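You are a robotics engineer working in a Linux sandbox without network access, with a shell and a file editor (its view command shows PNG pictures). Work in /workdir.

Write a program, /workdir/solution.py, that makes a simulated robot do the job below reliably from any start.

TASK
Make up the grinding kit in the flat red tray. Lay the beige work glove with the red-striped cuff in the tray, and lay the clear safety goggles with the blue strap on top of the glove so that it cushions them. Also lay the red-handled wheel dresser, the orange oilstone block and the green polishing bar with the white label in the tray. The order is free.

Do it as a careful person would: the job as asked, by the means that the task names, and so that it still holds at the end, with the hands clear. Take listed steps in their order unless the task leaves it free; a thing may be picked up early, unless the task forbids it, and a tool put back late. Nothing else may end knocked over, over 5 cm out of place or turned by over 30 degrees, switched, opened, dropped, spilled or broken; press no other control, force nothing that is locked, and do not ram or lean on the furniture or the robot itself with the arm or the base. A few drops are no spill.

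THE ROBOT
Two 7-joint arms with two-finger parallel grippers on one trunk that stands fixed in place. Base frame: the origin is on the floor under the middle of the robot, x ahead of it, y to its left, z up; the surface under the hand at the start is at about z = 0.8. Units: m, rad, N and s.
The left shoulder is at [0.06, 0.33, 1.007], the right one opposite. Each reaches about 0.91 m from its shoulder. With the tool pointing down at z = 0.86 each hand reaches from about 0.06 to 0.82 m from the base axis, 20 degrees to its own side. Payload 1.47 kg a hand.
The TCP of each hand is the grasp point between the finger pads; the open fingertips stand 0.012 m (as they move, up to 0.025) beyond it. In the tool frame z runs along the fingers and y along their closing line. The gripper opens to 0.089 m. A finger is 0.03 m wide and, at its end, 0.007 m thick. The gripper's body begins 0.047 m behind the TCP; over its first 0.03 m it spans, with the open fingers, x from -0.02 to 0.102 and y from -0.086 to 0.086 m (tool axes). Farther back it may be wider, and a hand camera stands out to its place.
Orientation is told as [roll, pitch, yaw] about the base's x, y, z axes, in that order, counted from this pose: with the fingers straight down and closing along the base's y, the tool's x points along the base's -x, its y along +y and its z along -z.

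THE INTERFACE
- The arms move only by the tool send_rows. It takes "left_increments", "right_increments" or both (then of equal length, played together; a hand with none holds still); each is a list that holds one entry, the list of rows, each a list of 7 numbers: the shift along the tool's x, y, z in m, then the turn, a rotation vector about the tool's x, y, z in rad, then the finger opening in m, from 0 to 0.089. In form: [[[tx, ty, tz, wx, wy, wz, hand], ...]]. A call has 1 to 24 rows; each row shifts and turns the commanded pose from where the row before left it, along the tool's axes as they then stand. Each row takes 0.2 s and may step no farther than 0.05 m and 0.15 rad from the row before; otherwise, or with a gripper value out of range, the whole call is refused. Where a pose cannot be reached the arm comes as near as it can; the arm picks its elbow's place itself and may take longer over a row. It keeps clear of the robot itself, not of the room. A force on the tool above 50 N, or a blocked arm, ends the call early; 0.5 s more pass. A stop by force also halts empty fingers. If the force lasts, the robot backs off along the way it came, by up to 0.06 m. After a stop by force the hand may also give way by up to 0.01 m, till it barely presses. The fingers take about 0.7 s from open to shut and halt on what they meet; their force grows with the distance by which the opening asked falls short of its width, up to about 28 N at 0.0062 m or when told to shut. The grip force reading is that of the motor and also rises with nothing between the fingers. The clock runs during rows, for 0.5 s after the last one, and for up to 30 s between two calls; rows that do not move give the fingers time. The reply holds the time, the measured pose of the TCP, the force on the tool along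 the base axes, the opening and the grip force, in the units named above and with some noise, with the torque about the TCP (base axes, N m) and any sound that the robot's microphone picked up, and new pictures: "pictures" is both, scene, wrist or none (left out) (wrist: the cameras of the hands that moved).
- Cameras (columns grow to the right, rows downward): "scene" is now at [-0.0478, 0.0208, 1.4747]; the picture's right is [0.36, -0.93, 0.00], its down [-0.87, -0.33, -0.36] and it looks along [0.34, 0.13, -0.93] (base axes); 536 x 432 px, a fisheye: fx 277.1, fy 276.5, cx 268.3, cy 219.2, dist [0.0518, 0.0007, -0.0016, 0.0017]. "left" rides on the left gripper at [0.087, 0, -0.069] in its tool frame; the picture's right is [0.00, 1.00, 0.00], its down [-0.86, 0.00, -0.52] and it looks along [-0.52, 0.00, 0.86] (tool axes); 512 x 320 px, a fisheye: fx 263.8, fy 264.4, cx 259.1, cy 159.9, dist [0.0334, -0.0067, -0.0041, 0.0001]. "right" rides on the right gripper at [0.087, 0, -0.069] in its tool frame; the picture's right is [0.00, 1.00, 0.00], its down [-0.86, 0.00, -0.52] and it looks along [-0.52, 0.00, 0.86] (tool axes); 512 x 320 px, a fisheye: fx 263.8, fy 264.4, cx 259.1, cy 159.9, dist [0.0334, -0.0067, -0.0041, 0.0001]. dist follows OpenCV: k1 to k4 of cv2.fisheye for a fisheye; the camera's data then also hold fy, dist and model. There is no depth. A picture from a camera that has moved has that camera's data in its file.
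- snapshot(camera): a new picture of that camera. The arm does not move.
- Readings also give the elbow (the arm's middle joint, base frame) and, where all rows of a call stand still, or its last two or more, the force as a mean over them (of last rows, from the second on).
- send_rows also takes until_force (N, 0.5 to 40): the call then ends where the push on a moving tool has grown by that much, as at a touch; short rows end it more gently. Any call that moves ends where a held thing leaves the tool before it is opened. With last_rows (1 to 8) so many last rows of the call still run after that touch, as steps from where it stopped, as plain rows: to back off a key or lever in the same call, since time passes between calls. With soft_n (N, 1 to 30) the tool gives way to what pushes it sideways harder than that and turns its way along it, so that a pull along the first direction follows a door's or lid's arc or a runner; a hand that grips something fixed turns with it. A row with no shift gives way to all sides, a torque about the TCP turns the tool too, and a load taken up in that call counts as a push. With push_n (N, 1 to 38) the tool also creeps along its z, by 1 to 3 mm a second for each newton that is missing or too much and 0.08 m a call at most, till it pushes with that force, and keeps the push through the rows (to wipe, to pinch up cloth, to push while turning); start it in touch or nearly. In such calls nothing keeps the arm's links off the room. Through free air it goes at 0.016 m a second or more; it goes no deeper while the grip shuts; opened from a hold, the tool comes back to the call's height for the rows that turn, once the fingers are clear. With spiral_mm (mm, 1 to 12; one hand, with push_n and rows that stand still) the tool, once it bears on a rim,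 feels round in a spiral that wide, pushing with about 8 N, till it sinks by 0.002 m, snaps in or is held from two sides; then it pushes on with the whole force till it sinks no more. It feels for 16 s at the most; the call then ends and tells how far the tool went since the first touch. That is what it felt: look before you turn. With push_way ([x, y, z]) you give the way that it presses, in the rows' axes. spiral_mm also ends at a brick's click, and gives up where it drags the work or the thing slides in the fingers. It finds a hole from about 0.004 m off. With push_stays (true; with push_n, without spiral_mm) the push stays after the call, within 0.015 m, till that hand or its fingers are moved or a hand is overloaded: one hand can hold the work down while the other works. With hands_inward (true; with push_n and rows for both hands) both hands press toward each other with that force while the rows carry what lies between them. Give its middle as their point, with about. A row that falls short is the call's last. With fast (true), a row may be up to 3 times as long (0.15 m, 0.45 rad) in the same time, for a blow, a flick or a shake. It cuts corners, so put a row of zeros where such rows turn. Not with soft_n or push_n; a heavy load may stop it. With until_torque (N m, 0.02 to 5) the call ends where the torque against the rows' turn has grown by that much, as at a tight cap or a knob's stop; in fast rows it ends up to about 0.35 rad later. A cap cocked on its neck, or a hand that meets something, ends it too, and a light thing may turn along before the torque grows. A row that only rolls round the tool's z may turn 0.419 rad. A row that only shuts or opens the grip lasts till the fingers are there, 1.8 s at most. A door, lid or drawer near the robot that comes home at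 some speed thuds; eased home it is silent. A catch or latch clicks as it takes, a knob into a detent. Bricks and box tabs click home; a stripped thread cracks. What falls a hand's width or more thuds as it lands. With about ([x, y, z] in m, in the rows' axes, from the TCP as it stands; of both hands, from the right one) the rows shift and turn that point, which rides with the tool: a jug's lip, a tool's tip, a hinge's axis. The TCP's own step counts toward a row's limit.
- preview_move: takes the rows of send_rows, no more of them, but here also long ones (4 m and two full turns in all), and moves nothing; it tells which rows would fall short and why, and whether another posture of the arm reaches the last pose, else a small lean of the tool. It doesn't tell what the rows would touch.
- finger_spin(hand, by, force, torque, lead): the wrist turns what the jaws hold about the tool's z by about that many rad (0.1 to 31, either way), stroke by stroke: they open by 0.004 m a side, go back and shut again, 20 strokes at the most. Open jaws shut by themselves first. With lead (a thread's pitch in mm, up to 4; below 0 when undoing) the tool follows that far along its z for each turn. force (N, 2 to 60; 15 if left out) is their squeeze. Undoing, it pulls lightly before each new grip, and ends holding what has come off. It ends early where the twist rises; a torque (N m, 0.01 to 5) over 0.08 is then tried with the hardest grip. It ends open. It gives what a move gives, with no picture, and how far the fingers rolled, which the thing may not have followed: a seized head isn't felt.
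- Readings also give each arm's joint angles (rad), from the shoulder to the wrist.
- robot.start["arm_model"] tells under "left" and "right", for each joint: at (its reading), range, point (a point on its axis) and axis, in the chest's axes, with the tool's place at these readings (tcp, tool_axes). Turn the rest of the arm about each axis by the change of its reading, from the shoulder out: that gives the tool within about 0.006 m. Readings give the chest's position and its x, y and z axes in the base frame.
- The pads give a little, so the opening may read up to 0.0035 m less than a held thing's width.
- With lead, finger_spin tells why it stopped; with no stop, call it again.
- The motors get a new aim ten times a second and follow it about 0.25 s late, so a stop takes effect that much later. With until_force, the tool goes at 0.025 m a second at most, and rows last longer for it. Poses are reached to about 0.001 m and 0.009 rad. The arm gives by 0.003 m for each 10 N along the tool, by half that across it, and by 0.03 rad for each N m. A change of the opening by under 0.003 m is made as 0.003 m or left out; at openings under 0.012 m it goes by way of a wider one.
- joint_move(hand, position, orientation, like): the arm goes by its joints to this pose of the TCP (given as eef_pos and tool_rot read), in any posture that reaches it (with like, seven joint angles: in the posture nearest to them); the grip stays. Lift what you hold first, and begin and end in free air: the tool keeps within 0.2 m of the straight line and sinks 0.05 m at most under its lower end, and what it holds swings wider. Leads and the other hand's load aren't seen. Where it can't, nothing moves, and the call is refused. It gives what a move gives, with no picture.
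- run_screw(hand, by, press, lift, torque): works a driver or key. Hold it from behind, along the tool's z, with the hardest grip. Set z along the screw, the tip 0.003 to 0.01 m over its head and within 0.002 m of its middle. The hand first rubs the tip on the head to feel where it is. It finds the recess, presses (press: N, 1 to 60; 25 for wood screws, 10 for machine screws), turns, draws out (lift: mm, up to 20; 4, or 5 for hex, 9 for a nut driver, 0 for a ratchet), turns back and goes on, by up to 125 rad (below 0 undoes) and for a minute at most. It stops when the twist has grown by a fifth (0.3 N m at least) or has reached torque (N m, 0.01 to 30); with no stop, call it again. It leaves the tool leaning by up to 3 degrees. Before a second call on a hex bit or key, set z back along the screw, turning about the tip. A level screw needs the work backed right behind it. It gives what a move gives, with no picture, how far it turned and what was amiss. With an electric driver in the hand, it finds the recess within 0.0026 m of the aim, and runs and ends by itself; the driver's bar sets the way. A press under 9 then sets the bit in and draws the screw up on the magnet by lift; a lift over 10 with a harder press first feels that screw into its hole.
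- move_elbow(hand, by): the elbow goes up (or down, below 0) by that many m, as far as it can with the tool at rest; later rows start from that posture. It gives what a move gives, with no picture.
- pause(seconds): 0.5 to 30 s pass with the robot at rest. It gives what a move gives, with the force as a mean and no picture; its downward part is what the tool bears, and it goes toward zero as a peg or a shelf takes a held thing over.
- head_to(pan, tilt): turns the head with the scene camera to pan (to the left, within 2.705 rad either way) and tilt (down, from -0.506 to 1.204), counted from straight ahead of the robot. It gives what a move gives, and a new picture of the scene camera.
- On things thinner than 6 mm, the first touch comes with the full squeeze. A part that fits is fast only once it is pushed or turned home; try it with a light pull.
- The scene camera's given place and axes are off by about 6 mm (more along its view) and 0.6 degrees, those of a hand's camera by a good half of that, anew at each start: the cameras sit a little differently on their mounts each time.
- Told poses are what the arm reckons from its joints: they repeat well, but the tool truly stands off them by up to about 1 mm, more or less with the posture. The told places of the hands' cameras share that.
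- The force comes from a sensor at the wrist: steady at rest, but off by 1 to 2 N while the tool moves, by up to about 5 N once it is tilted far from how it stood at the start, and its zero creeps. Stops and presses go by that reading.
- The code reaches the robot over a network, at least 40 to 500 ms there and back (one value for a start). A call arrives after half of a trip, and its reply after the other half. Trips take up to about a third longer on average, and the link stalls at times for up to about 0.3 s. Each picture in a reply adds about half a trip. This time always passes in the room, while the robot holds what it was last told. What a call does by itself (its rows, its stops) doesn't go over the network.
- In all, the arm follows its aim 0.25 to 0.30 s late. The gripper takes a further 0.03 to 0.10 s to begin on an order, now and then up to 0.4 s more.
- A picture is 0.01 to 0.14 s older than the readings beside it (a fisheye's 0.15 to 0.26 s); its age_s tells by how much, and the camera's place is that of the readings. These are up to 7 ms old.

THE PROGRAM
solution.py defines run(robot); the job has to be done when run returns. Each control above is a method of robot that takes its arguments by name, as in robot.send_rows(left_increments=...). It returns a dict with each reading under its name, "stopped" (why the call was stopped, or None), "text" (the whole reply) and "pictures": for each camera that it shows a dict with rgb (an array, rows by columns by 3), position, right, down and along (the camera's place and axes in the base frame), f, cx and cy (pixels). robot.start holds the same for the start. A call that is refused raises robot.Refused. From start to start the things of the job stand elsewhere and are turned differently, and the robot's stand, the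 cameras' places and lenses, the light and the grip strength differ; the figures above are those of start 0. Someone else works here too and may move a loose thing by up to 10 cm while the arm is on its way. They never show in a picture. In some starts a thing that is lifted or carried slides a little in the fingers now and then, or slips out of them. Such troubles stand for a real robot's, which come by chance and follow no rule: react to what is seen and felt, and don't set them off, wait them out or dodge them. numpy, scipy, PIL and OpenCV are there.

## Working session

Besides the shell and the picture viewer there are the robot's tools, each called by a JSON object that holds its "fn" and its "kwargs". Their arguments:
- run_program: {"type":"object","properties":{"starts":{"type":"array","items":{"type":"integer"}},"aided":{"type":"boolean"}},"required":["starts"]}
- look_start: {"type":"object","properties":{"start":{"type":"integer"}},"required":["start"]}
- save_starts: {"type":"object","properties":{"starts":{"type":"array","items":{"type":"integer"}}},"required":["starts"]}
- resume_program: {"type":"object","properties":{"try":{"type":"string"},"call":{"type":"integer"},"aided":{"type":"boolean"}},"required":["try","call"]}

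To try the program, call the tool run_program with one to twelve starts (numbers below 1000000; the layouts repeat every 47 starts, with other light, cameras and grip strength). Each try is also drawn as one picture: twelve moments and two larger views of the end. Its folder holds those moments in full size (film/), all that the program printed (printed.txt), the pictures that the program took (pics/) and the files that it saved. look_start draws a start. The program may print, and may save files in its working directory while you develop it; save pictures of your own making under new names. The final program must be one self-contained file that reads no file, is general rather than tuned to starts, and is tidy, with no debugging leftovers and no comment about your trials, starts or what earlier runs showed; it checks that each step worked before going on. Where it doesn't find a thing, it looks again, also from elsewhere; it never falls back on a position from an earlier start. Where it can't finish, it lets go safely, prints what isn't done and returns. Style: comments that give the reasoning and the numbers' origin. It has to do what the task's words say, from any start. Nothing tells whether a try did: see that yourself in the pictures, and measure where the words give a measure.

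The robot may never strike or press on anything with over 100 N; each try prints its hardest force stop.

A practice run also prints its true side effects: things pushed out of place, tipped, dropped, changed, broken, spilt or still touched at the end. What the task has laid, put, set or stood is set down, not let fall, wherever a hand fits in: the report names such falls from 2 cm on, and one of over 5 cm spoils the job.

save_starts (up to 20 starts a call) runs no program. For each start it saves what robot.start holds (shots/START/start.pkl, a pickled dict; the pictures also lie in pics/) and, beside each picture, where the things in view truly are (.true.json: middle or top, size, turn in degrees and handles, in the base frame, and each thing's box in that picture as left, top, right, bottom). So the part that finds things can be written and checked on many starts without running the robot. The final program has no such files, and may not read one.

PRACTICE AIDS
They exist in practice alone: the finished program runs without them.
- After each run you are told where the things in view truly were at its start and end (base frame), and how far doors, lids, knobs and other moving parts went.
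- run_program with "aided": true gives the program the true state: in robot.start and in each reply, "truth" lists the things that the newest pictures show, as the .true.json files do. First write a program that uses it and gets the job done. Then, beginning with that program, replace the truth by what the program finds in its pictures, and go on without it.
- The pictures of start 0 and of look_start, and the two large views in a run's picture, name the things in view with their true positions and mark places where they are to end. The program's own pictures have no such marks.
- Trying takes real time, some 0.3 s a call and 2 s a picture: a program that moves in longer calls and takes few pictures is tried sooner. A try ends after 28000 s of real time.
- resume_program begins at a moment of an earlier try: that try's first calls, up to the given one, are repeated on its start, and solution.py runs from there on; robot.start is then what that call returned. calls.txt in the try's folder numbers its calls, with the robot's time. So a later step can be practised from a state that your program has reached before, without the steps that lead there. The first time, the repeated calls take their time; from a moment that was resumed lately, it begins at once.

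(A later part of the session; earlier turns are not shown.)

View /workdir/dev/v/a.png

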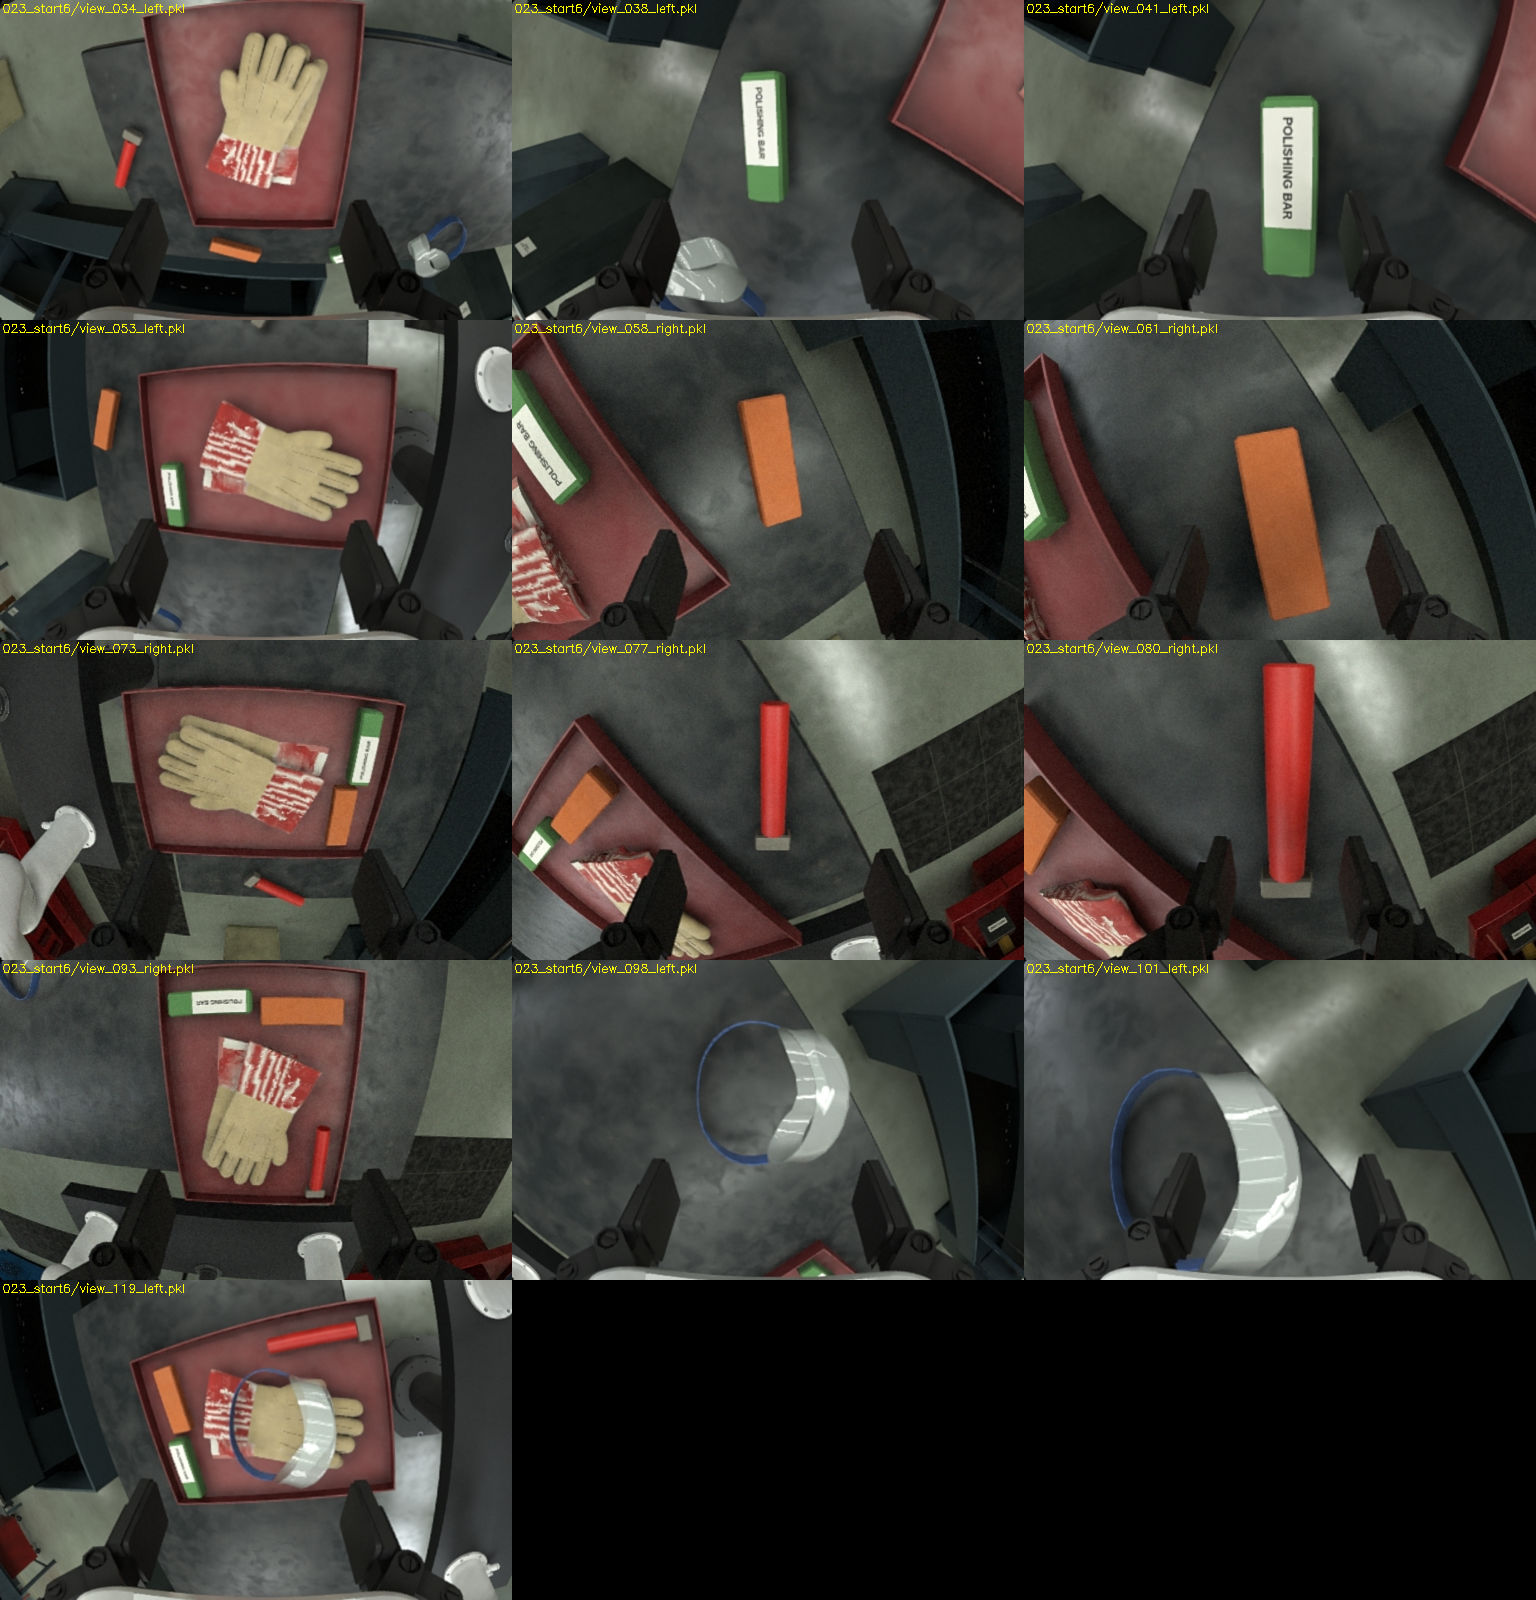

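```bash
cd /workdir; ls; ls dev dev/src; wc -l dev/src/*; cat dev/src/a_base.py
```

```text
__pycache__
dev
pics
runs
shots
solution.py
start0
dev:
base.py
build.sh
cam.py
e1.py
e2.py
e3.py
e4.py
e5.py
e6.py
e7.py
e8.py
e9.py
ed.py
g.sh
g1.py
g2.py
gview.py
last.sh
lay.py
lg.sh
list.py
mock.py
mont.py
pr.sh
pv.py
src
src_v1
sv.py
t2.py
t_plan.py
v
x1.py
x10.py
x11.py
x12.py
x13.py
x2.py
x3.py
x4.py
x5.py
x6.py
x7.py
x8.py
x9.py
xs.py
xsec.py

dev/src:
a_base.py
c_plan.py
d_job.py
shim.py
shim_truth.py
  317 dev/src/a_base.py
  299 dev/src/c_plan.py
  397 dev/src/d_job.py
   74 dev/src/shim.py
   13 dev/src/shim_truth.py
 1100 total
"""Make up the grinding kit in the red tray.

The head camera finds the things roughly and the hand cameras measure them from
close by, by fitting a small coloured model of each to the pictures.  A planner
shares the tray out and picks grips that the arms reach without touching
anything else.  Each thing is carried low, set down by touch and looked at
again; what is not where it belongs is done anew.

Units are m, rad and N.  Sizes were measured in hand-camera pictures and by touch.
"""
import contextlib
import itertools
from collections import namedtuple

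import cv2
import numpy as np
from scipy.spatial.transform import Rotation

# ------------------------------------------------------------------ the things

BENCH = 0.800                       # height of the bench top
TRAY_FLOOR = BENCH + 0.002
TRAY_ROOM = np.array([0.204, 0.144])    # half the tray's inner length and width

# Length (a thing's own u axis), width (v) and height.  The glove's fingers and
# the dresser's head point along +u; the goggles' lens faces -v.
SIZE = {
    'tray': (0.420, 0.300, 0.025),
    'glove': (0.270, 0.156, 0.026),
    'goggles': (0.164, 0.159, 0.076),
    'bar': (0.120, 0.035, 0.030),
    'stone': (0.120, 0.040, 0.020),
    'dresser': (0.150, 0.036, 0.023),
    'can': (0.062, 0.062, 0.240),   # not part of the job, only to be kept clear of
}
# The glove's outline, from the cuff round the thumb and the fingers.
GLOVE_SHAPE = np.array([(-0.135, 0.080), (-0.050, 0.064), (0.050, 0.082), (0.058, 0.062),
                        (0.112, 0.058), (0.135, 0.015), (0.128, -0.030), (0.090, -0.062),
                        (-0.050, -0.064), (-0.135, -0.080)])
TOOLS = ('bar', 'stone', 'dresser')
# The glove needs the most room to be laid down, and the tall goggles would be
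# in the hands' way, so they come last.
ORDER = ('glove',) + TOOLS + ('goggles',)

# Where a thing is: its middle, the heading of its u axis, the height of its foot.
Place = namedtuple('Place', 'x y yaw z')


class Setback(Exception):
    """A step did not work out; the thing has to be looked for and tried again."""


# -------------------------------------------------------------------- geometry

EX, EY, UP = np.eye(3)


def rot(axis, angle):
    """Rotation matrices about a unit axis; angle may be an array."""
    k = np.cross(np.eye(3), axis)
    angle = np.asarray(angle, float)[..., None, None]
    return np.eye(3) + np.sin(angle) * k + (1 - np.cos(angle)) * (k @ k)


def unit(v):
    return v / (np.linalg.norm(v, axis=-1, keepdims=True) + 1e-12)


def wrap(angle):
    return (angle + np.pi) % (2 * np.pi) - np.pi


def heading(v):
    return np.arctan2(v[..., 1], v[..., 0])


def to_base(place, points):
    """Points given in a thing's own axes, in the base frame."""
    return np.asarray(points) @ rot(UP, place.yaw).T + [place.x, place.y, place.z]


def to_own(place, points):
    return (np.asarray(points) - [place.x, place.y, place.z]) @ rot(UP, place.yaw)


def pose_at(place, pose):
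    """A tool pose (position, axes) given in a thing's own axes, in the base frame."""
    return to_base(place, pose[0]), rot(UP, place.yaw) @ pose[1]


def place_on(under, spot):
    """The place that a spot (a Place in the axes of the thing under it) stands for."""
    x, y, z = to_base(under, [spot.x, spot.y, spot.z])
    return Place(x, y, wrap(under.yaw + spot.yaw), z)


def raised(pose, by):
    return pose[0] + by * UP, pose[1]


def apart(a, b):
    """About how far the parts of a hand-sized thing move from place a to place b."""
    return np.hypot(a.x - b.x, a.y - b.y) + 0.06 * abs(wrap(a.yaw - b.yaw))


def outline(name, step=0.015):
    """Points round a thing's foot, in its own axes."""
    corners = np.array([(-1, 1), (1, 1), (1, -1), (-1, -1)]) * SIZE[name][:2] / 2
    corners = GLOVE_SHAPE if name == 'glove' else corners
    sides = [np.linspace(a, b, int(np.linalg.norm(b - a) / step) + 1, endpoint=False)
             for a, b in zip(corners, np.roll(corners, -1, 0))]
    return np.vstack(sides) @ np.eye(2, 3)


def blocks(places, leave_out=()):
    """The things as upright blocks: rows of x, y, yaw, half length, half width, top."""
    rows = []
    for name, place in places.items():
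        if name in leave_out:
            continue
        length, width, height = SIZE[name]
        if name == 'tray':          # four walls, 6 mm thick
            parts = [(s * 0.207, 0, 0.003, width / 2, height) for s in (-1, 1)]
            parts += [(0, s * 0.147, length / 2, 0.003, height) for s in (-1, 1)]
        elif name == 'goggles':     # the tall frame, and the lower strap behind it
            parts = [(0, -0.038, length / 2, 0.042, height), (0, 0.04, 0.078, 0.04, 0.05)]
        elif name == 'can':         # widened: it is seen less exactly, and topples easily
            parts = [(0, 0, length / 2 + 0.005, width / 2 + 0.005, height + 0.01)]
        else:
            parts = [(0, 0, length / 2, width / 2, height)]
        for u, v, half_u, half_v, top in parts:
            x, y, z = to_base(place, [u, v, top])
            rows.append((x, y, place.yaw, half_u, half_v, z))
    return rows


def clearance(points, obstacles):
    """Least distance from each set of points (..., n, 3) to the blocks; below 0 inside."""
    least = np.full(points.shape[:-2], 1.0)
    for x, y, yaw, half_u, half_v, top in obstacles:
        dx, dy, c, s = points[..., 0] - x, points[..., 1] - y, np.cos(yaw), np.sin(yaw)
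        beyond = np.stack([abs(dx * c + dy * s) - half_u, abs(dy * c - dx * s) - half_v,
                           points[..., 2] - top])
        distance = np.sqrt((np.maximum(beyond, 0) ** 2).sum(0)) + np.minimum(beyond.max(0), 0)
        least = np.minimum(least, distance.min(-1))
    return least


# ---------------------------------------------------------------- arm and hand

HANDS = ('left', 'right')
SHOULDER = {'left': np.array([0.06, 0.33, 1.007]), 'right': np.array([0.06, -0.33, 1.007])}
# From robot.start['arm_model']: the two long links, the kink between the forearm's
# line and its joint axis, and the TCP's place along and off the last joint's axis.
UPPER_ARM, FOREARM, FOREARM_KINK, HAND_LENGTH, WRIST_OFFSET = 0.298, 0.351, 0.222, 0.247, 0.076
WIDEST = 0.089
CAMERA = np.array([0.087, 0.0, -0.069])     # the hand camera, in tool axes
ZERO_TURN = np.diag([-1.0, 1.0, -1.0])      # the tool's axes at roll = pitch = yaw = 0
NEVER = 1e6                                 # the cost of what cannot be done


def tool_axes(towards, pitch=0.0, roll=0.0):
    """Fingers down and the camera side heading `towards`; pitch lifts that side."""
    return rot(UP, towards) @ rot(EX, roll) @ rot(EY, -np.asarray(pitch)) @ np.diag([1.0, -1, -1])


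def overhang(opening):
    """How far the fingertips stand beyond the TCP: they swing on links 55 mm long."""
    return np.sqrt(0.055 ** 2 - (opening / 2 - 0.009) ** 2) - 0.0293


def finger_points(opening):
    """Points on the two fingers, in tool axes; the first twelve are the tips."""
    profile = [(0, 0), (0.007, 0), (0.011, 0.008), (0.012, 0.022), (0.012, 0.035),
               (0.024, 0.048), (0.040, 0.060)]      # outwards from the pad, back from the tip
    return np.array([(x, side * (opening / 2 + out), overhang(opening) - back)
                     for out, back in profile for side in (-1, 1) for x in (-0.015, 0, 0.015)])


def hand_points(opening):
    """Points on the whole hand.  The body is as told, and narrows with the opening."""
    half = max(0.05, opening / 2 + 0.042)
    ys = np.linspace(-half, half, 5)
    body = [(x, y, -0.047) for x in np.linspace(-0.02, 0.102, 5) for y in ys]
    body += [(x, y, z) for z in (-0.08, -0.13) for x in (-0.04, 0.035, 0.11) for y in ys]
    body += [(0.05 * np.cos(a), 0.05 * np.sin(a), z)
             for z in (-0.18, -0.23) for a in np.arange(8) * np.pi / 4]
    return np.vstack([finger_points(opening), body])


def carried(points, pose):
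    """Points in tool axes, in the base frame for each of many poses."""
    return points @ np.swapaxes(pose[1], -1, -2) + pose[0][..., None, :]


def posture(hand, pose):
    """The elbow-up arm for tool poses: its wrist, its reach, the wrist's bend and twist.

    The wrist joint sits off the tool's axis, on the forearm's side, so wrist and
    forearm are found in turns.  The twist is 0 with the camera facing outwards.
    """
    position, axes = pose
    along = axes[..., 2]
    forearm = unit((position - SHOULDER[hand]) * [1, 1, 0])
    bend = np.ones(position.shape[:-1])
    for _ in range(4):
        # The arm passes a straight wrist without flipping it, by moving its elbow.
        side = forearm + 1.5 * np.maximum(0.5 - bend, 0)[..., None] * UP
        outwards = unit(side - (side * along).sum(-1, keepdims=True) * along)
        wrist = position - HAND_LENGTH * along - WRIST_OFFSET * outwards
        line = wrist - SHOULDER[hand]
        reach = np.linalg.norm(line, axis=-1)
        cosine = (FOREARM ** 2 + reach ** 2 - UPPER_ARM ** 2) / (2 * FOREARM * reach)
        slope = np.arcsin(line[..., 2] / reach) - np.arccos(np.clip(cosine, -1, 1)) - FOREARM_KINK
        forearm = (np.cos(slope)[..., None] * unit(line * [1, 1, 0])
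                   + np.sin(slope)[..., None] * UP)
        bend = np.arctan2((forearm * outwards).sum(-1), (forearm * along).sum(-1))
    twist = np.arctan2((outwards * axes[..., 1]).sum(-1), (outwards * axes[..., 0]).sum(-1))
    return wrist, reach, bend, twist


def penalty(value, easy, limit):
    """0 on the easy side, growing to 2 at the limit, and beyond that NEVER and more."""
    share = np.maximum((value - easy) / (limit - easy), 0)
    return np.where(share > 1, NEVER * share, 2 * share ** 2)


def strain(hand, pose):
    """What tool poses cost the arm.

    It is stretched out at 0.649 m; a straight wrist is a singularity; the last
    joint ends at 3.05 rad.  Near each of these the elbow would swing about.
    """
    _, reach, bend, twist = posture(hand, pose)
    across = -np.sign(SHOULDER[hand][1]) * pose[0][..., 1]      # towards the other arm
    return (penalty(reach, 0.60, 0.642) + penalty(reach, 0.26, 0.17)
            + 4 * penalty(bend, 0.6, -0.25) + penalty(abs(twist), 2.1, 2.75)
            + 2 * penalty(across, 0.1, 0.42))


def crowding(gap):
    """What a gap costs: the things' places are known to about 3 mm."""
    return 2 * penalty(gap, 0.022, 0.003)


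def effort(hand, pose, opening, obstacles):
    """Strain, plus the cost of coming near the obstacles with hand or wrist."""
    pose = np.broadcast_arrays(pose[0], pose[1][..., 0])[0], pose[1]
    points = carried(hand_points(opening), pose)
    wrist = posture(hand, pose)[0][..., None, :]
    gap = np.minimum(clearance(points, obstacles), clearance(wrist, obstacles) - 0.07)
    too_low = points[..., 18:, 2].min(-1) < BENCH + 0.006      # all but the fingers' ends
    return strain(hand, pose) + crowding(gap) + NEVER * too_low


def between(a, b, shares, turn=None):
    """Poses at shares (0 to 1) of the way from a to b, turning by `turn` about the upright."""
    if turn is None:
        turn = wrap(heading(b[1][:, 0]) - heading(a[1][:, 0]))
    rest = Rotation.from_matrix(a[1].T @ rot(UP, -turn) @ b[1]).as_rotvec()
    axes = rot(UP, turn * shares) @ a[1] @ rot(unit(rest), np.linalg.norm(rest) * shares)
    return a[0] + shares[:, None] * (b[0] - a[0]), axes


def route(hand, start, goal, opening, obstacles, load=None):
    """The cheapest of a family of ways from start to goal: a list of poses, and its cost.

    The ways rise by more or less, bow towards the shoulder (a far hand cannot turn
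    freely) or away from it, and do their turning early or late.
    load: points on what the hand holds, measured from the TCP at the start.
    """
    swing = wrap(heading(goal[0] - SHOULDER[hand]) - heading(start[0] - SHOULDER[hand]))
    # Of the two ways round, take the one that does not pass the last joint's end.
    turn = swing + posture(hand, goal)[3] - posture(hand, start)[3]
    turn += wrap(heading(goal[1][:, 0]) - heading(start[1][:, 0]) - turn)
    shares = np.linspace(0, 1, 25)
    timings = (shares, np.clip(1.6 * shares - 0.6, 0, 1), np.clip(1.6 * shares, 0, 1))
    inwards = unit((SHOULDER[hand] - (start[0] + goal[0]) / 2) * [1, 1, 0])
    best, best_cost = None, np.inf
    for rise, bow, timing in itertools.product((0, 0.02, 0.045, 0.09, 0.16),
                                               (0, 0.05, -0.07, 0.1, 0.17), timings):
        cost = (20 if load is None else 100) * rise + 10 * abs(bow) + 0.2 * (timing is not shares)
        if cost >= best_cost:
            continue
        positions = between(start, goal, shares)[0] + np.outer(bow * np.sin(np.pi * shares), inwards)
        positions[:, 2] = np.maximum(positions[:, 2], min(start[0][2], goal[0][2]) + rise)
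        way = positions, between(start, goal, timing, turn)[1]
        costs = effort(hand, way, opening, obstacles)
        if load is not None:
            gap = clearance(carried(load, (positions, rot(UP, turn * timing))), obstacles)
            costs += penalty(gap, 0.012, 0.003)
        cost += costs.max() + costs.mean()
        if cost < best_cost:
            best, best_cost = way, cost
    # One pose for every 30 mm, or for every 0.12 rad, describes the way well enough.
    count = max(np.linalg.norm(np.diff(best[0], axis=0), axis=1).sum() / 0.03, abs(turn) / 0.12, 1)
    keep = np.unique(np.linspace(0, 24, int(np.ceil(count)) + 1).round().astype(int))
    return list(zip(best[0][keep], best[1][keep])) + [goal], best_cost


def lookout(hand, target, axes, distance, obstacles):
    """A pose near the given axes from which the hand camera sees the target.

    The target lies 27 degrees off the tool's axis: near the picture's middle and
    clear of the fingers.  Leaning the hand outwards brings far targets in reach.
    """
    sight = CAMERA + distance * np.array([-0.454, 0, 0.891])
    sideways = np.cross(unit((target - SHOULDER[hand]) * [1, 1, 0]), UP)
    leans, turns = np.array(list(itertools.product(np.arange(-0.4, 0.95, 0.1),
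                                                   np.arange(-3, 3.1, 0.5)))).T
    options = rot(sideways, leans) @ rot(UP, turns) @ axes
    poses = target - options @ sight, options
    steepness = np.arccos(-(options @ unit(sight - CAMERA))[:, 2])
    costs = (effort(hand, poses, WIDEST, obstacles) + 2 * abs(leans) + abs(turns)
             + penalty(steepness, 0.5, 1.1) + penalty(poses[0][:, 2], BENCH + 0.1, BENCH + 0.06))
    best = costs.argmin()
    return poses[0][best], poses[1][best]
```

```bash
cd /workdir; cat dev/src/c_plan.py
```

```text
# ------------------------------------------------------------ grips and plans

# What the pads close on: its middle in the thing's own axes, its thickness, and
# the height down to which the fingertips go.  The goggles are taken by the frame,
# one finger inside the strap and above the nose piece.
Hold = namedtuple('Hold', 'middle width floor')
HOLD = {
    'bar': Hold((0, 0, 0.016), 0.035, 0.004),
    'stone': Hold((0, 0, 0.011), 0.040, 0.003),
    'dresser': Hold((0.012, 0, 0.012), 0.023, 0.003),
    'goggles': Hold((0, -0.055, 0.062), 0.046, 0.029),
    'glove': Hold((0.105, -0.034, 0.0255), 0.030, 0.003),   # the inner pad's spot, see pinching
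}
PITCHES = (0, 0.15, 0.3, 0.45, 0.6)
# Rolling lifts one finger, so the lower the thing, the less it may roll.
ROLL_LIMIT = {'bar': 0.34, 'stone': 0.18, 'dresser': 0.18, 'goggles': 0.3}
CARRY = 0.045       # loads travel this high: over the 25 mm rim, and a slip is no long fall
EASE = 0.007        # each finger backs off this far to let go between other things

GLOVE_SAG = 0.070   # how far the pinched glove's loose side hangs down when it is lifted
# Let down out of a pinch, the glove unfolds and ends a little off: the hand aims this far off.
GLOVE_AIM = Place(0.022, 0.017, 0.2, 0)
PRESS_OPENING = 0.07    # two fingertips this far apart can both push and turn the glove

# pick: the tool's pose in the thing's own axes; hold: the same for setting it down;
# spot: where it goes, in the axes of the tray (goggles: of the glove); steps: see pinching.
Plan = namedtuple('Plan', 'cost hand opening pick hold spot steps', defaults=(None,))


def hover_height(name):
    """How far over its grip a hand has its fingertips 18 mm clear of the thing."""
    return SIZE[name][2] + 0.018 - HOLD[name].floor


def grip_pose(hold, axes, opening, shift=0.0):
    """The tool aimed at the hold's middle (plus a shift along u), its lowest tip at the floor."""
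    tips = np.vstack([finger_points(w)[:12] for w in (opening, hold.width)])
    lowest = (axes[..., 2, :] @ tips.T).min(-1)
    depth = (hold.floor - hold.middle[2] - lowest) / axes[..., 2, 2]
    return hold.middle + np.multiply.outer(shift, EX) + depth[..., None] * axes[..., 2], axes


def best_picks(name, hand, places):
    """The cheapest way to pick a thing up, for each camera side, pitch and grip point.

    These stay the same till it is set down.  For the farthest spots a tool is held
    30 mm off its middle.  Far things that lie across the arm also need some roll,
    or jaws that come askew and turn the thing as they shut.
    """
    hold, obstacles = HOLD[name], blocks(places, [name])
    rolls = ROLL_LIMIT[name] * np.linspace(-1, 1, 5)
    skews = (0, -0.2, 0.2, -0.4, 0.4) if name in TOOLS else (0,)
    leans = [(pitch, 0) for pitch in PITCHES] + [(PITCHES[-1], 0.03)] * (name in TOOLS)
    towards, pitches, shifts = np.array([(side, pitch, -back * np.cos(side)) for side in (0, np.pi)
                                         for pitch, back in leans]).T[..., None]
    best = [Plan(np.inf, hand, 0, None, None, None)] * len(towards)
    for skew, slack in itertools.product(skews, (0.03, 0.018)):
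        opening = min(WIDEST, hold.width / np.cos(skew) + 0.045 * abs(np.tan(skew)) + slack)
        picks = grip_pose(hold, tool_axes(towards + skew, pitches, rolls), opening, shifts)
        poses = pose_at(places[name], picks)
        costs = (np.maximum(effort(hand, poses, opening, obstacles),
                            effort(hand, raised(poses, hover_height(name)), opening, obstacles))
                 + 3 * pitches ** 2 + 2 * (rolls / ROLL_LIMIT[name]) ** 2 + 80 * abs(shifts)
                 + 5 * abs(skew) + 1.0 * (slack < 0.02))
        for i, j in enumerate(costs.argmin(1)):
            if costs[i, j] < best[i].cost:
                level = tool_axes(towards[i, 0], pitches[i, 0], rolls[j] / 2)
                best[i] = Plan(costs[i, j], hand, opening, (picks[0][i, j], picks[1][i, j]),
                               grip_pose(hold, level, hold.width, shifts[i, 0]), None)
    return [plan for plan in best if plan.cost < NEVER]


def poses_over(under, spots, hold):
    """Tool poses in the base frame that bring a held thing to each of many spots."""
    turns = rot(UP, spots[:, 2])
    return pose_at(under, (spots[:, [0, 1, 3]] + turns @ hold[0], turns @ hold[1]))


def turning(hand, a, b):
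    """A small cost for twisting the wrist between two poses."""
    return 0.3 * abs(posture(hand, a)[3] - posture(hand, b)[3])


def footprints(name, spots):
    """Half sizes, along the tray's axes, of a tool at the spots and of the fingers on it."""
    halves = np.array([np.array(SIZE[name][:2]) / 2, [0.05, HOLD[name].width / 2 + EASE + 0.011]])
    across = abs(np.sin(spots[:, 2])) > 0.5
    return np.where(across[:, None, None], halves[:, ::-1], halves)


def tool_options(name, hands, places):
    """All spots in the tray that a tool can be brought to: spots, costs and plans."""
    tray = places['tray']
    grid = itertools.product(np.arange(-0.18, 0.181, 0.012), np.arange(-0.108, 0.109, 0.009),
                             np.arange(4) * np.pi / 2, [TRAY_FLOOR - BENCH])
    spots = np.array(list(grid))
    wall_gap = (TRAY_ROOM - abs(spots[:, :2]) - footprints(name, spots).max(1)).min(1)
    spots, wall_gap = spots[wall_gap > 0.003], wall_gap[wall_gap > 0.003]
    plans = [plan for hand in hands for plan in best_picks(name, hand, places)]
    if not plans:
        return spots[:0], np.zeros(0), []
    costs = []
    for plan in plans:
        poses = raised(poses_over(tray, spots, plan.hold), CARRY)
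        costs.append(plan.cost + strain(plan.hand, poses)
                     + turning(plan.hand, pose_at(places[name], plan.pick), poses))
    which, costs = np.argmin(costs, 0), np.min(costs, 0) + crowding(wall_gap)
    # A tool fills the same room end for end: keep the cheaper way round.
    order = np.argsort(costs)
    rooms = np.round(np.c_[spots[order, :2], abs(np.sin(spots[order, 2]))], 4) + 0.0
    keep = order[np.unique(rooms, axis=0, return_index=True)[1]]
    keep = keep[costs[keep] < NEVER]
    return spots[keep], costs[keep], [plans[i] for i in which[keep]]


def share_out(options, places, waiting):
    """Spots for up to three tools together: the whole cost, and each one's plan.

    options: tool_options by name.  waiting: what will have left its present place.
    """
    obstacles = blocks(places, ['tray', *waiting])
    short = {}
    for name, (spots, costs, plans) in options.items():
        fingers = finger_points(HOLD[name].width + 2 * EASE)[12:18] * [3, 1, 0]
        points = np.vstack([outline(name), fingers])
        points = carried(points, poses_over(places['tray'], spots, (np.zeros(3), np.eye(3))))
        costs = costs + crowding(clearance(points, obstacles))
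        # The cheapest spot of each 24 x 18 mm cell keeps the joint search small.
        order = np.argsort(costs)
        cells = np.c_[np.floor(spots[order, :2] / [0.024, 0.018] + 0.25),
                      abs(np.sin(spots[order, 2])) > 0.5]
        keep = order[np.sort(np.unique(cells, axis=0, return_index=True)[1])][:160]
        keep = keep[costs[keep] < NEVER]
        if len(keep):
            short[name] = spots[keep], costs[keep], [plans[i] for i in keep]
    names = list(short)
    total = np.zeros([len(short[name][0]) for name in names], np.float32)

    def spread(values, *axes):
        return values.reshape([n if i in axes else 1 for i, n in enumerate(total.shape)])

    for i, name in enumerate(names):
        total += spread(short[name][1], i)
    for (i, a), (j, b) in itertools.combinations(enumerate(names), 2):
        offset = abs(short[a][0][:, None, :2] - short[b][0][None, :, :2])
        size_a, size_b = footprints(a, short[a][0]), footprints(b, short[b][0])
        gaps = [(offset - size_a[:, None, m] - size_b[None, :, n]).max(-1)
                for m, n in ((0, 0), (0, 1), (1, 0))]   # both are never held at once
        total += spread(crowding(np.min(gaps, 0)), i, j)
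    best = np.unravel_index(total.argmin(), total.shape)
    chosen = {name: short[name][2][k]._replace(spot=Place(*short[name][0][k]))
              for name, k in zip(names, best)}
    return float(total[best]) + NEVER * (len(options) - len(names)), chosen


def plan_tool(name, hands, places, waiting):
    """A plan for one tool that leaves room for the others that are still waiting."""
    others = [other for other in waiting if other in TOOLS and other != name and other in places]
    options = {other: tool_options(other, HANDS, places) for other in others}
    options[name] = tool_options(name, hands, places)
    cost, chosen = share_out(options, places, [name, *waiting])
    if cost >= NEVER:
        cost, chosen = share_out({name: options[name]}, places, [name])
    return chosen.get(name)


def plan_goggles(hands, places):
    """The goggles go on the glove's middle, best with strap and frame along its length."""
    yaws = np.arange(24) * np.pi / 12
    spots = np.array([(u - 0.012 * np.sin(yaw) * abs(np.cos(yaw)), 0.012 * np.cos(yaw) ** 3, yaw,
                       SIZE['glove'][2]) for u in (0, -0.025, 0.025) for yaw in yaws])
    obstacles, best = blocks(places, ['goggles']), None
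    for plan in [plan for hand in hands for plan in best_picks('goggles', hand, places)]:
        poses = poses_over(places['glove'], spots, plan.hold)
        costs = (plan.cost + effort(plan.hand, raised(poses, 0.04), plan.opening, obstacles)
                 + turning(plan.hand, pose_at(places['goggles'], plan.pick), poses)
                 + 2 * np.cos(spots[:, 2]) ** 2 + 40 * abs(spots[:, 0]))
        if costs.min() < (best.cost if best else NEVER):
            best = plan._replace(cost=costs.min(), spot=Place(*spots[costs.argmin()]))
    return best


def pinching(towards, pitch):
    """How the fingers pinch the glove up: (position, axes, opening) steps in its own axes.

    The glove is a flat slab, too wide for the jaws, that bends along two lines 27 mm
    to each side of its middle.  Only at its fingers' end can one pad stand beside the
    edge while the other rests on top, beyond both lines.  That pad stays; the outer
    one slides towards it along the bench and raises the glove into a ridge.
    """
    inner, _, floor = HOLD['glove']
    corner = 0.015 * abs(np.sin(pitch)) * UP    # a pitched fingertip stands on one corner
    steps = []
    for opening in np.arange(WIDEST, 0.05, -0.004):
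        lean = rot(EX, -np.arcsin((inner[2] - floor) / opening))
        axes = lean @ tool_axes(towards, pitch)
        position = inner + corner + opening / 2 * lean[:, 1] - overhang(opening) * axes[:, 2]
        steps.append((position, axes, opening))
    return steps


def draping(hold):
    """Tool poses, in the axes of the glove as aimed, that let the hanging glove down flat.

    Its loose side lands first, on edge; the hand then draws away from it while it
    sinks, so that this side trails behind and is not folded under.
    """
    slope = np.array([0, -0.08, GLOVE_SAG - 0.01])
    return [(hold[0] + offset, hold[1]) for offset in (slope + CARRY * UP, slope, 0 * slope)]


def wall_gaps(name, spots):
    """How far inside the tray's walls a thing lies at each of many spots."""
    points = outline(name) @ np.swapaxes(rot(UP, spots[:, 2]), 1, 2)
    return (TRAY_ROOM - abs(points[..., :2] + spots[:, None, :2])).min((1, 2))


def plan_glove(hands, places):
    """How to pinch the glove and where to let it down: well inside, as it lands inexactly."""
    glove, tray, obstacles = places['glove'], places['tray'], blocks(places, ['glove'])
    grid = itertools.product((0, -0.025, 0.025, -0.045, 0.045), (0, -0.02, 0.02), (0, np.pi),
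                             (0, -0.2, 0.2, -0.4, 0.4))
    spots = np.array([(u, v, end + skew, TRAY_FLOOR - BENCH) for u, v, end, skew in grid])
    aims = np.array([place_on(Place(*spot), GLOVE_AIM) for spot in spots])
    # The loose side lands 115 mm to the side of the aim.
    landing = np.array([to_base(Place(*aim), [(-0.135, -0.115, 0), (0.11, -0.115, 0)]) for aim in aims])
    fit = (2 * penalty(wall_gaps('glove', spots), 0.04, -0.005)
           + penalty((TRAY_ROOM - abs(landing[..., :2])).min((1, 2)), 0.02, -0.04)
           + 2 * abs(np.sin(spots[:, 2])))
    best = None
    # With the camera over the glove (towards = pi) the pads get little of it if they pitch.
    for hand, (towards, pitch) in itertools.product(hands, [(0, 0), (0, 0.15), (0, 0.3), (0, 0.45),
                                                            (0, -0.15), (np.pi, 0), (np.pi, 0.15)]):
        steps = pinching(towards, pitch)
        pick = steps[0][0] + 0.026 * EY, steps[0][1]        # 10 mm clear of the thumb's flank
        last = pose_at(glove, steps[-1])
        picking = max(effort(hand, pose_at(glove, pick), WIDEST, obstacles),
                      effort(hand, pose_at(glove, raised(pick, hover_height('glove'))), WIDEST, obstacles),
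                      effort(hand, last, steps[-1][2], obstacles),
                      effort(hand, raised(last, GLOVE_SAG + CARRY), 0.03, obstacles))
        # For a far tray the hand may lean further, or let the cuff touch down first.
        for lean, dip in itertools.product((0, 0.2), (0, 0.2)):
            axes = rot(EX, -lean) @ rot(EY, -dip) @ steps[-1][1]
            hold = steps[-1][0] + overhang(0.03) * (steps[-1][1] - axes)[:, 2], axes
            way = [poses_over(tray, aims, pose) for pose in draping(hold)]
            costs = (picking + np.max([effort(hand, poses, 0.05, obstacles) for poses in way], 0)
                     + fit + turning(hand, last, way[0])
                     + 10 * pitch ** 2 + 5 * lean + 8 * dip + 0.5 * (towards > 0))
            if costs.min() < (best.cost if best else NEVER):
                best = Plan(costs.min(), hand, WIDEST, pick, hold, Place(*spots[costs.argmin()]), steps)
    return best


def plan_slide(places, target):
    """How two fingertips, pressed on the glove, can slide it to a place: cost, hand and pose."""
    top, obstacles = SIZE['glove'][2], blocks(places, ['glove'])
    towards, pitches, shifts = np.array(list(itertools.product(
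        np.arange(16) * np.pi / 8, PITCHES, (0, -0.03, 0.03)))).T
    presses = grip_pose(Hold((-0.015, 0, top), PRESS_OPENING, top), tool_axes(towards, pitches),
                        PRESS_OPENING, shifts)
    best = NEVER, None, None
    for hand in HANDS:
        start, end = pose_at(places['glove'], presses), pose_at(target, presses)
        costs = (np.max([effort(hand, poses, PRESS_OPENING, obstacles)
                         for poses in (start, raised(start, 0.03), end, raised(end, 0.03))], 0)
                 + turning(hand, start, end) + 3 * pitches ** 2 + 30 * abs(shifts)
                 + 0.5 * np.cos(towards) ** 2 + 1.5 * (hand == 'right'))    # the left is at hand
        if costs.min() < best[0]:
            best = costs.min(), hand, (presses[0][costs.argmin()], presses[1][costs.argmin()])
    return best


def plan_arranging(places, waiting):
    """Where to slide the glove so that the other things find room; None if it may stay."""
    tray, glove = places['tray'], places['glove']
    tools = [name for name in waiting if name in TOOLS and name in places]
    options = {name: tool_options(name, HANDS, places) for name in tools}

    def cramp(place):
        layout = {**places, 'glove': place}
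        goggles = plan_goggles(HANDS, layout) if 'goggles' in waiting and 'goggles' in places else None
        return min(share_out(options, layout, tools)[0], 100) + (goggles.cost if goggles else 50)

    here = Place(*to_own(tray, [glove.x, glove.y, 0])[:2], wrap(glove.yaw - tray.yaw), 0)
    inside = wall_gaps('glove', np.array([here]))[0] > 0.003
    best, best_cost = None, cramp(glove) - 4 if inside else np.inf      # sliding has to pay
    corner = TRAY_ROOM - np.array(SIZE['glove'][:2]) / 2 - 0.016
    for u, v in itertools.product((-corner[0], 0, corner[0]), (-corner[1], 0, corner[1])):
        spot = Place(u, v, np.pi * (abs(here.yaw) > np.pi / 2), TRAY_FLOOR - BENCH)
        target = place_on(tray, spot)
        cost, hand, press = plan_slide(places, target)
        if clearance(to_base(target, outline('glove')), blocks(places, ['tray', 'glove', 'goggles'])) < 0:
            continue
        cost += cramp(target) + 20 * apart(glove, target)
        if hand and cost < best_cost:
            best, best_cost = Plan(cost, hand, PRESS_OPENING, press, press, spot), cost
    return best
```

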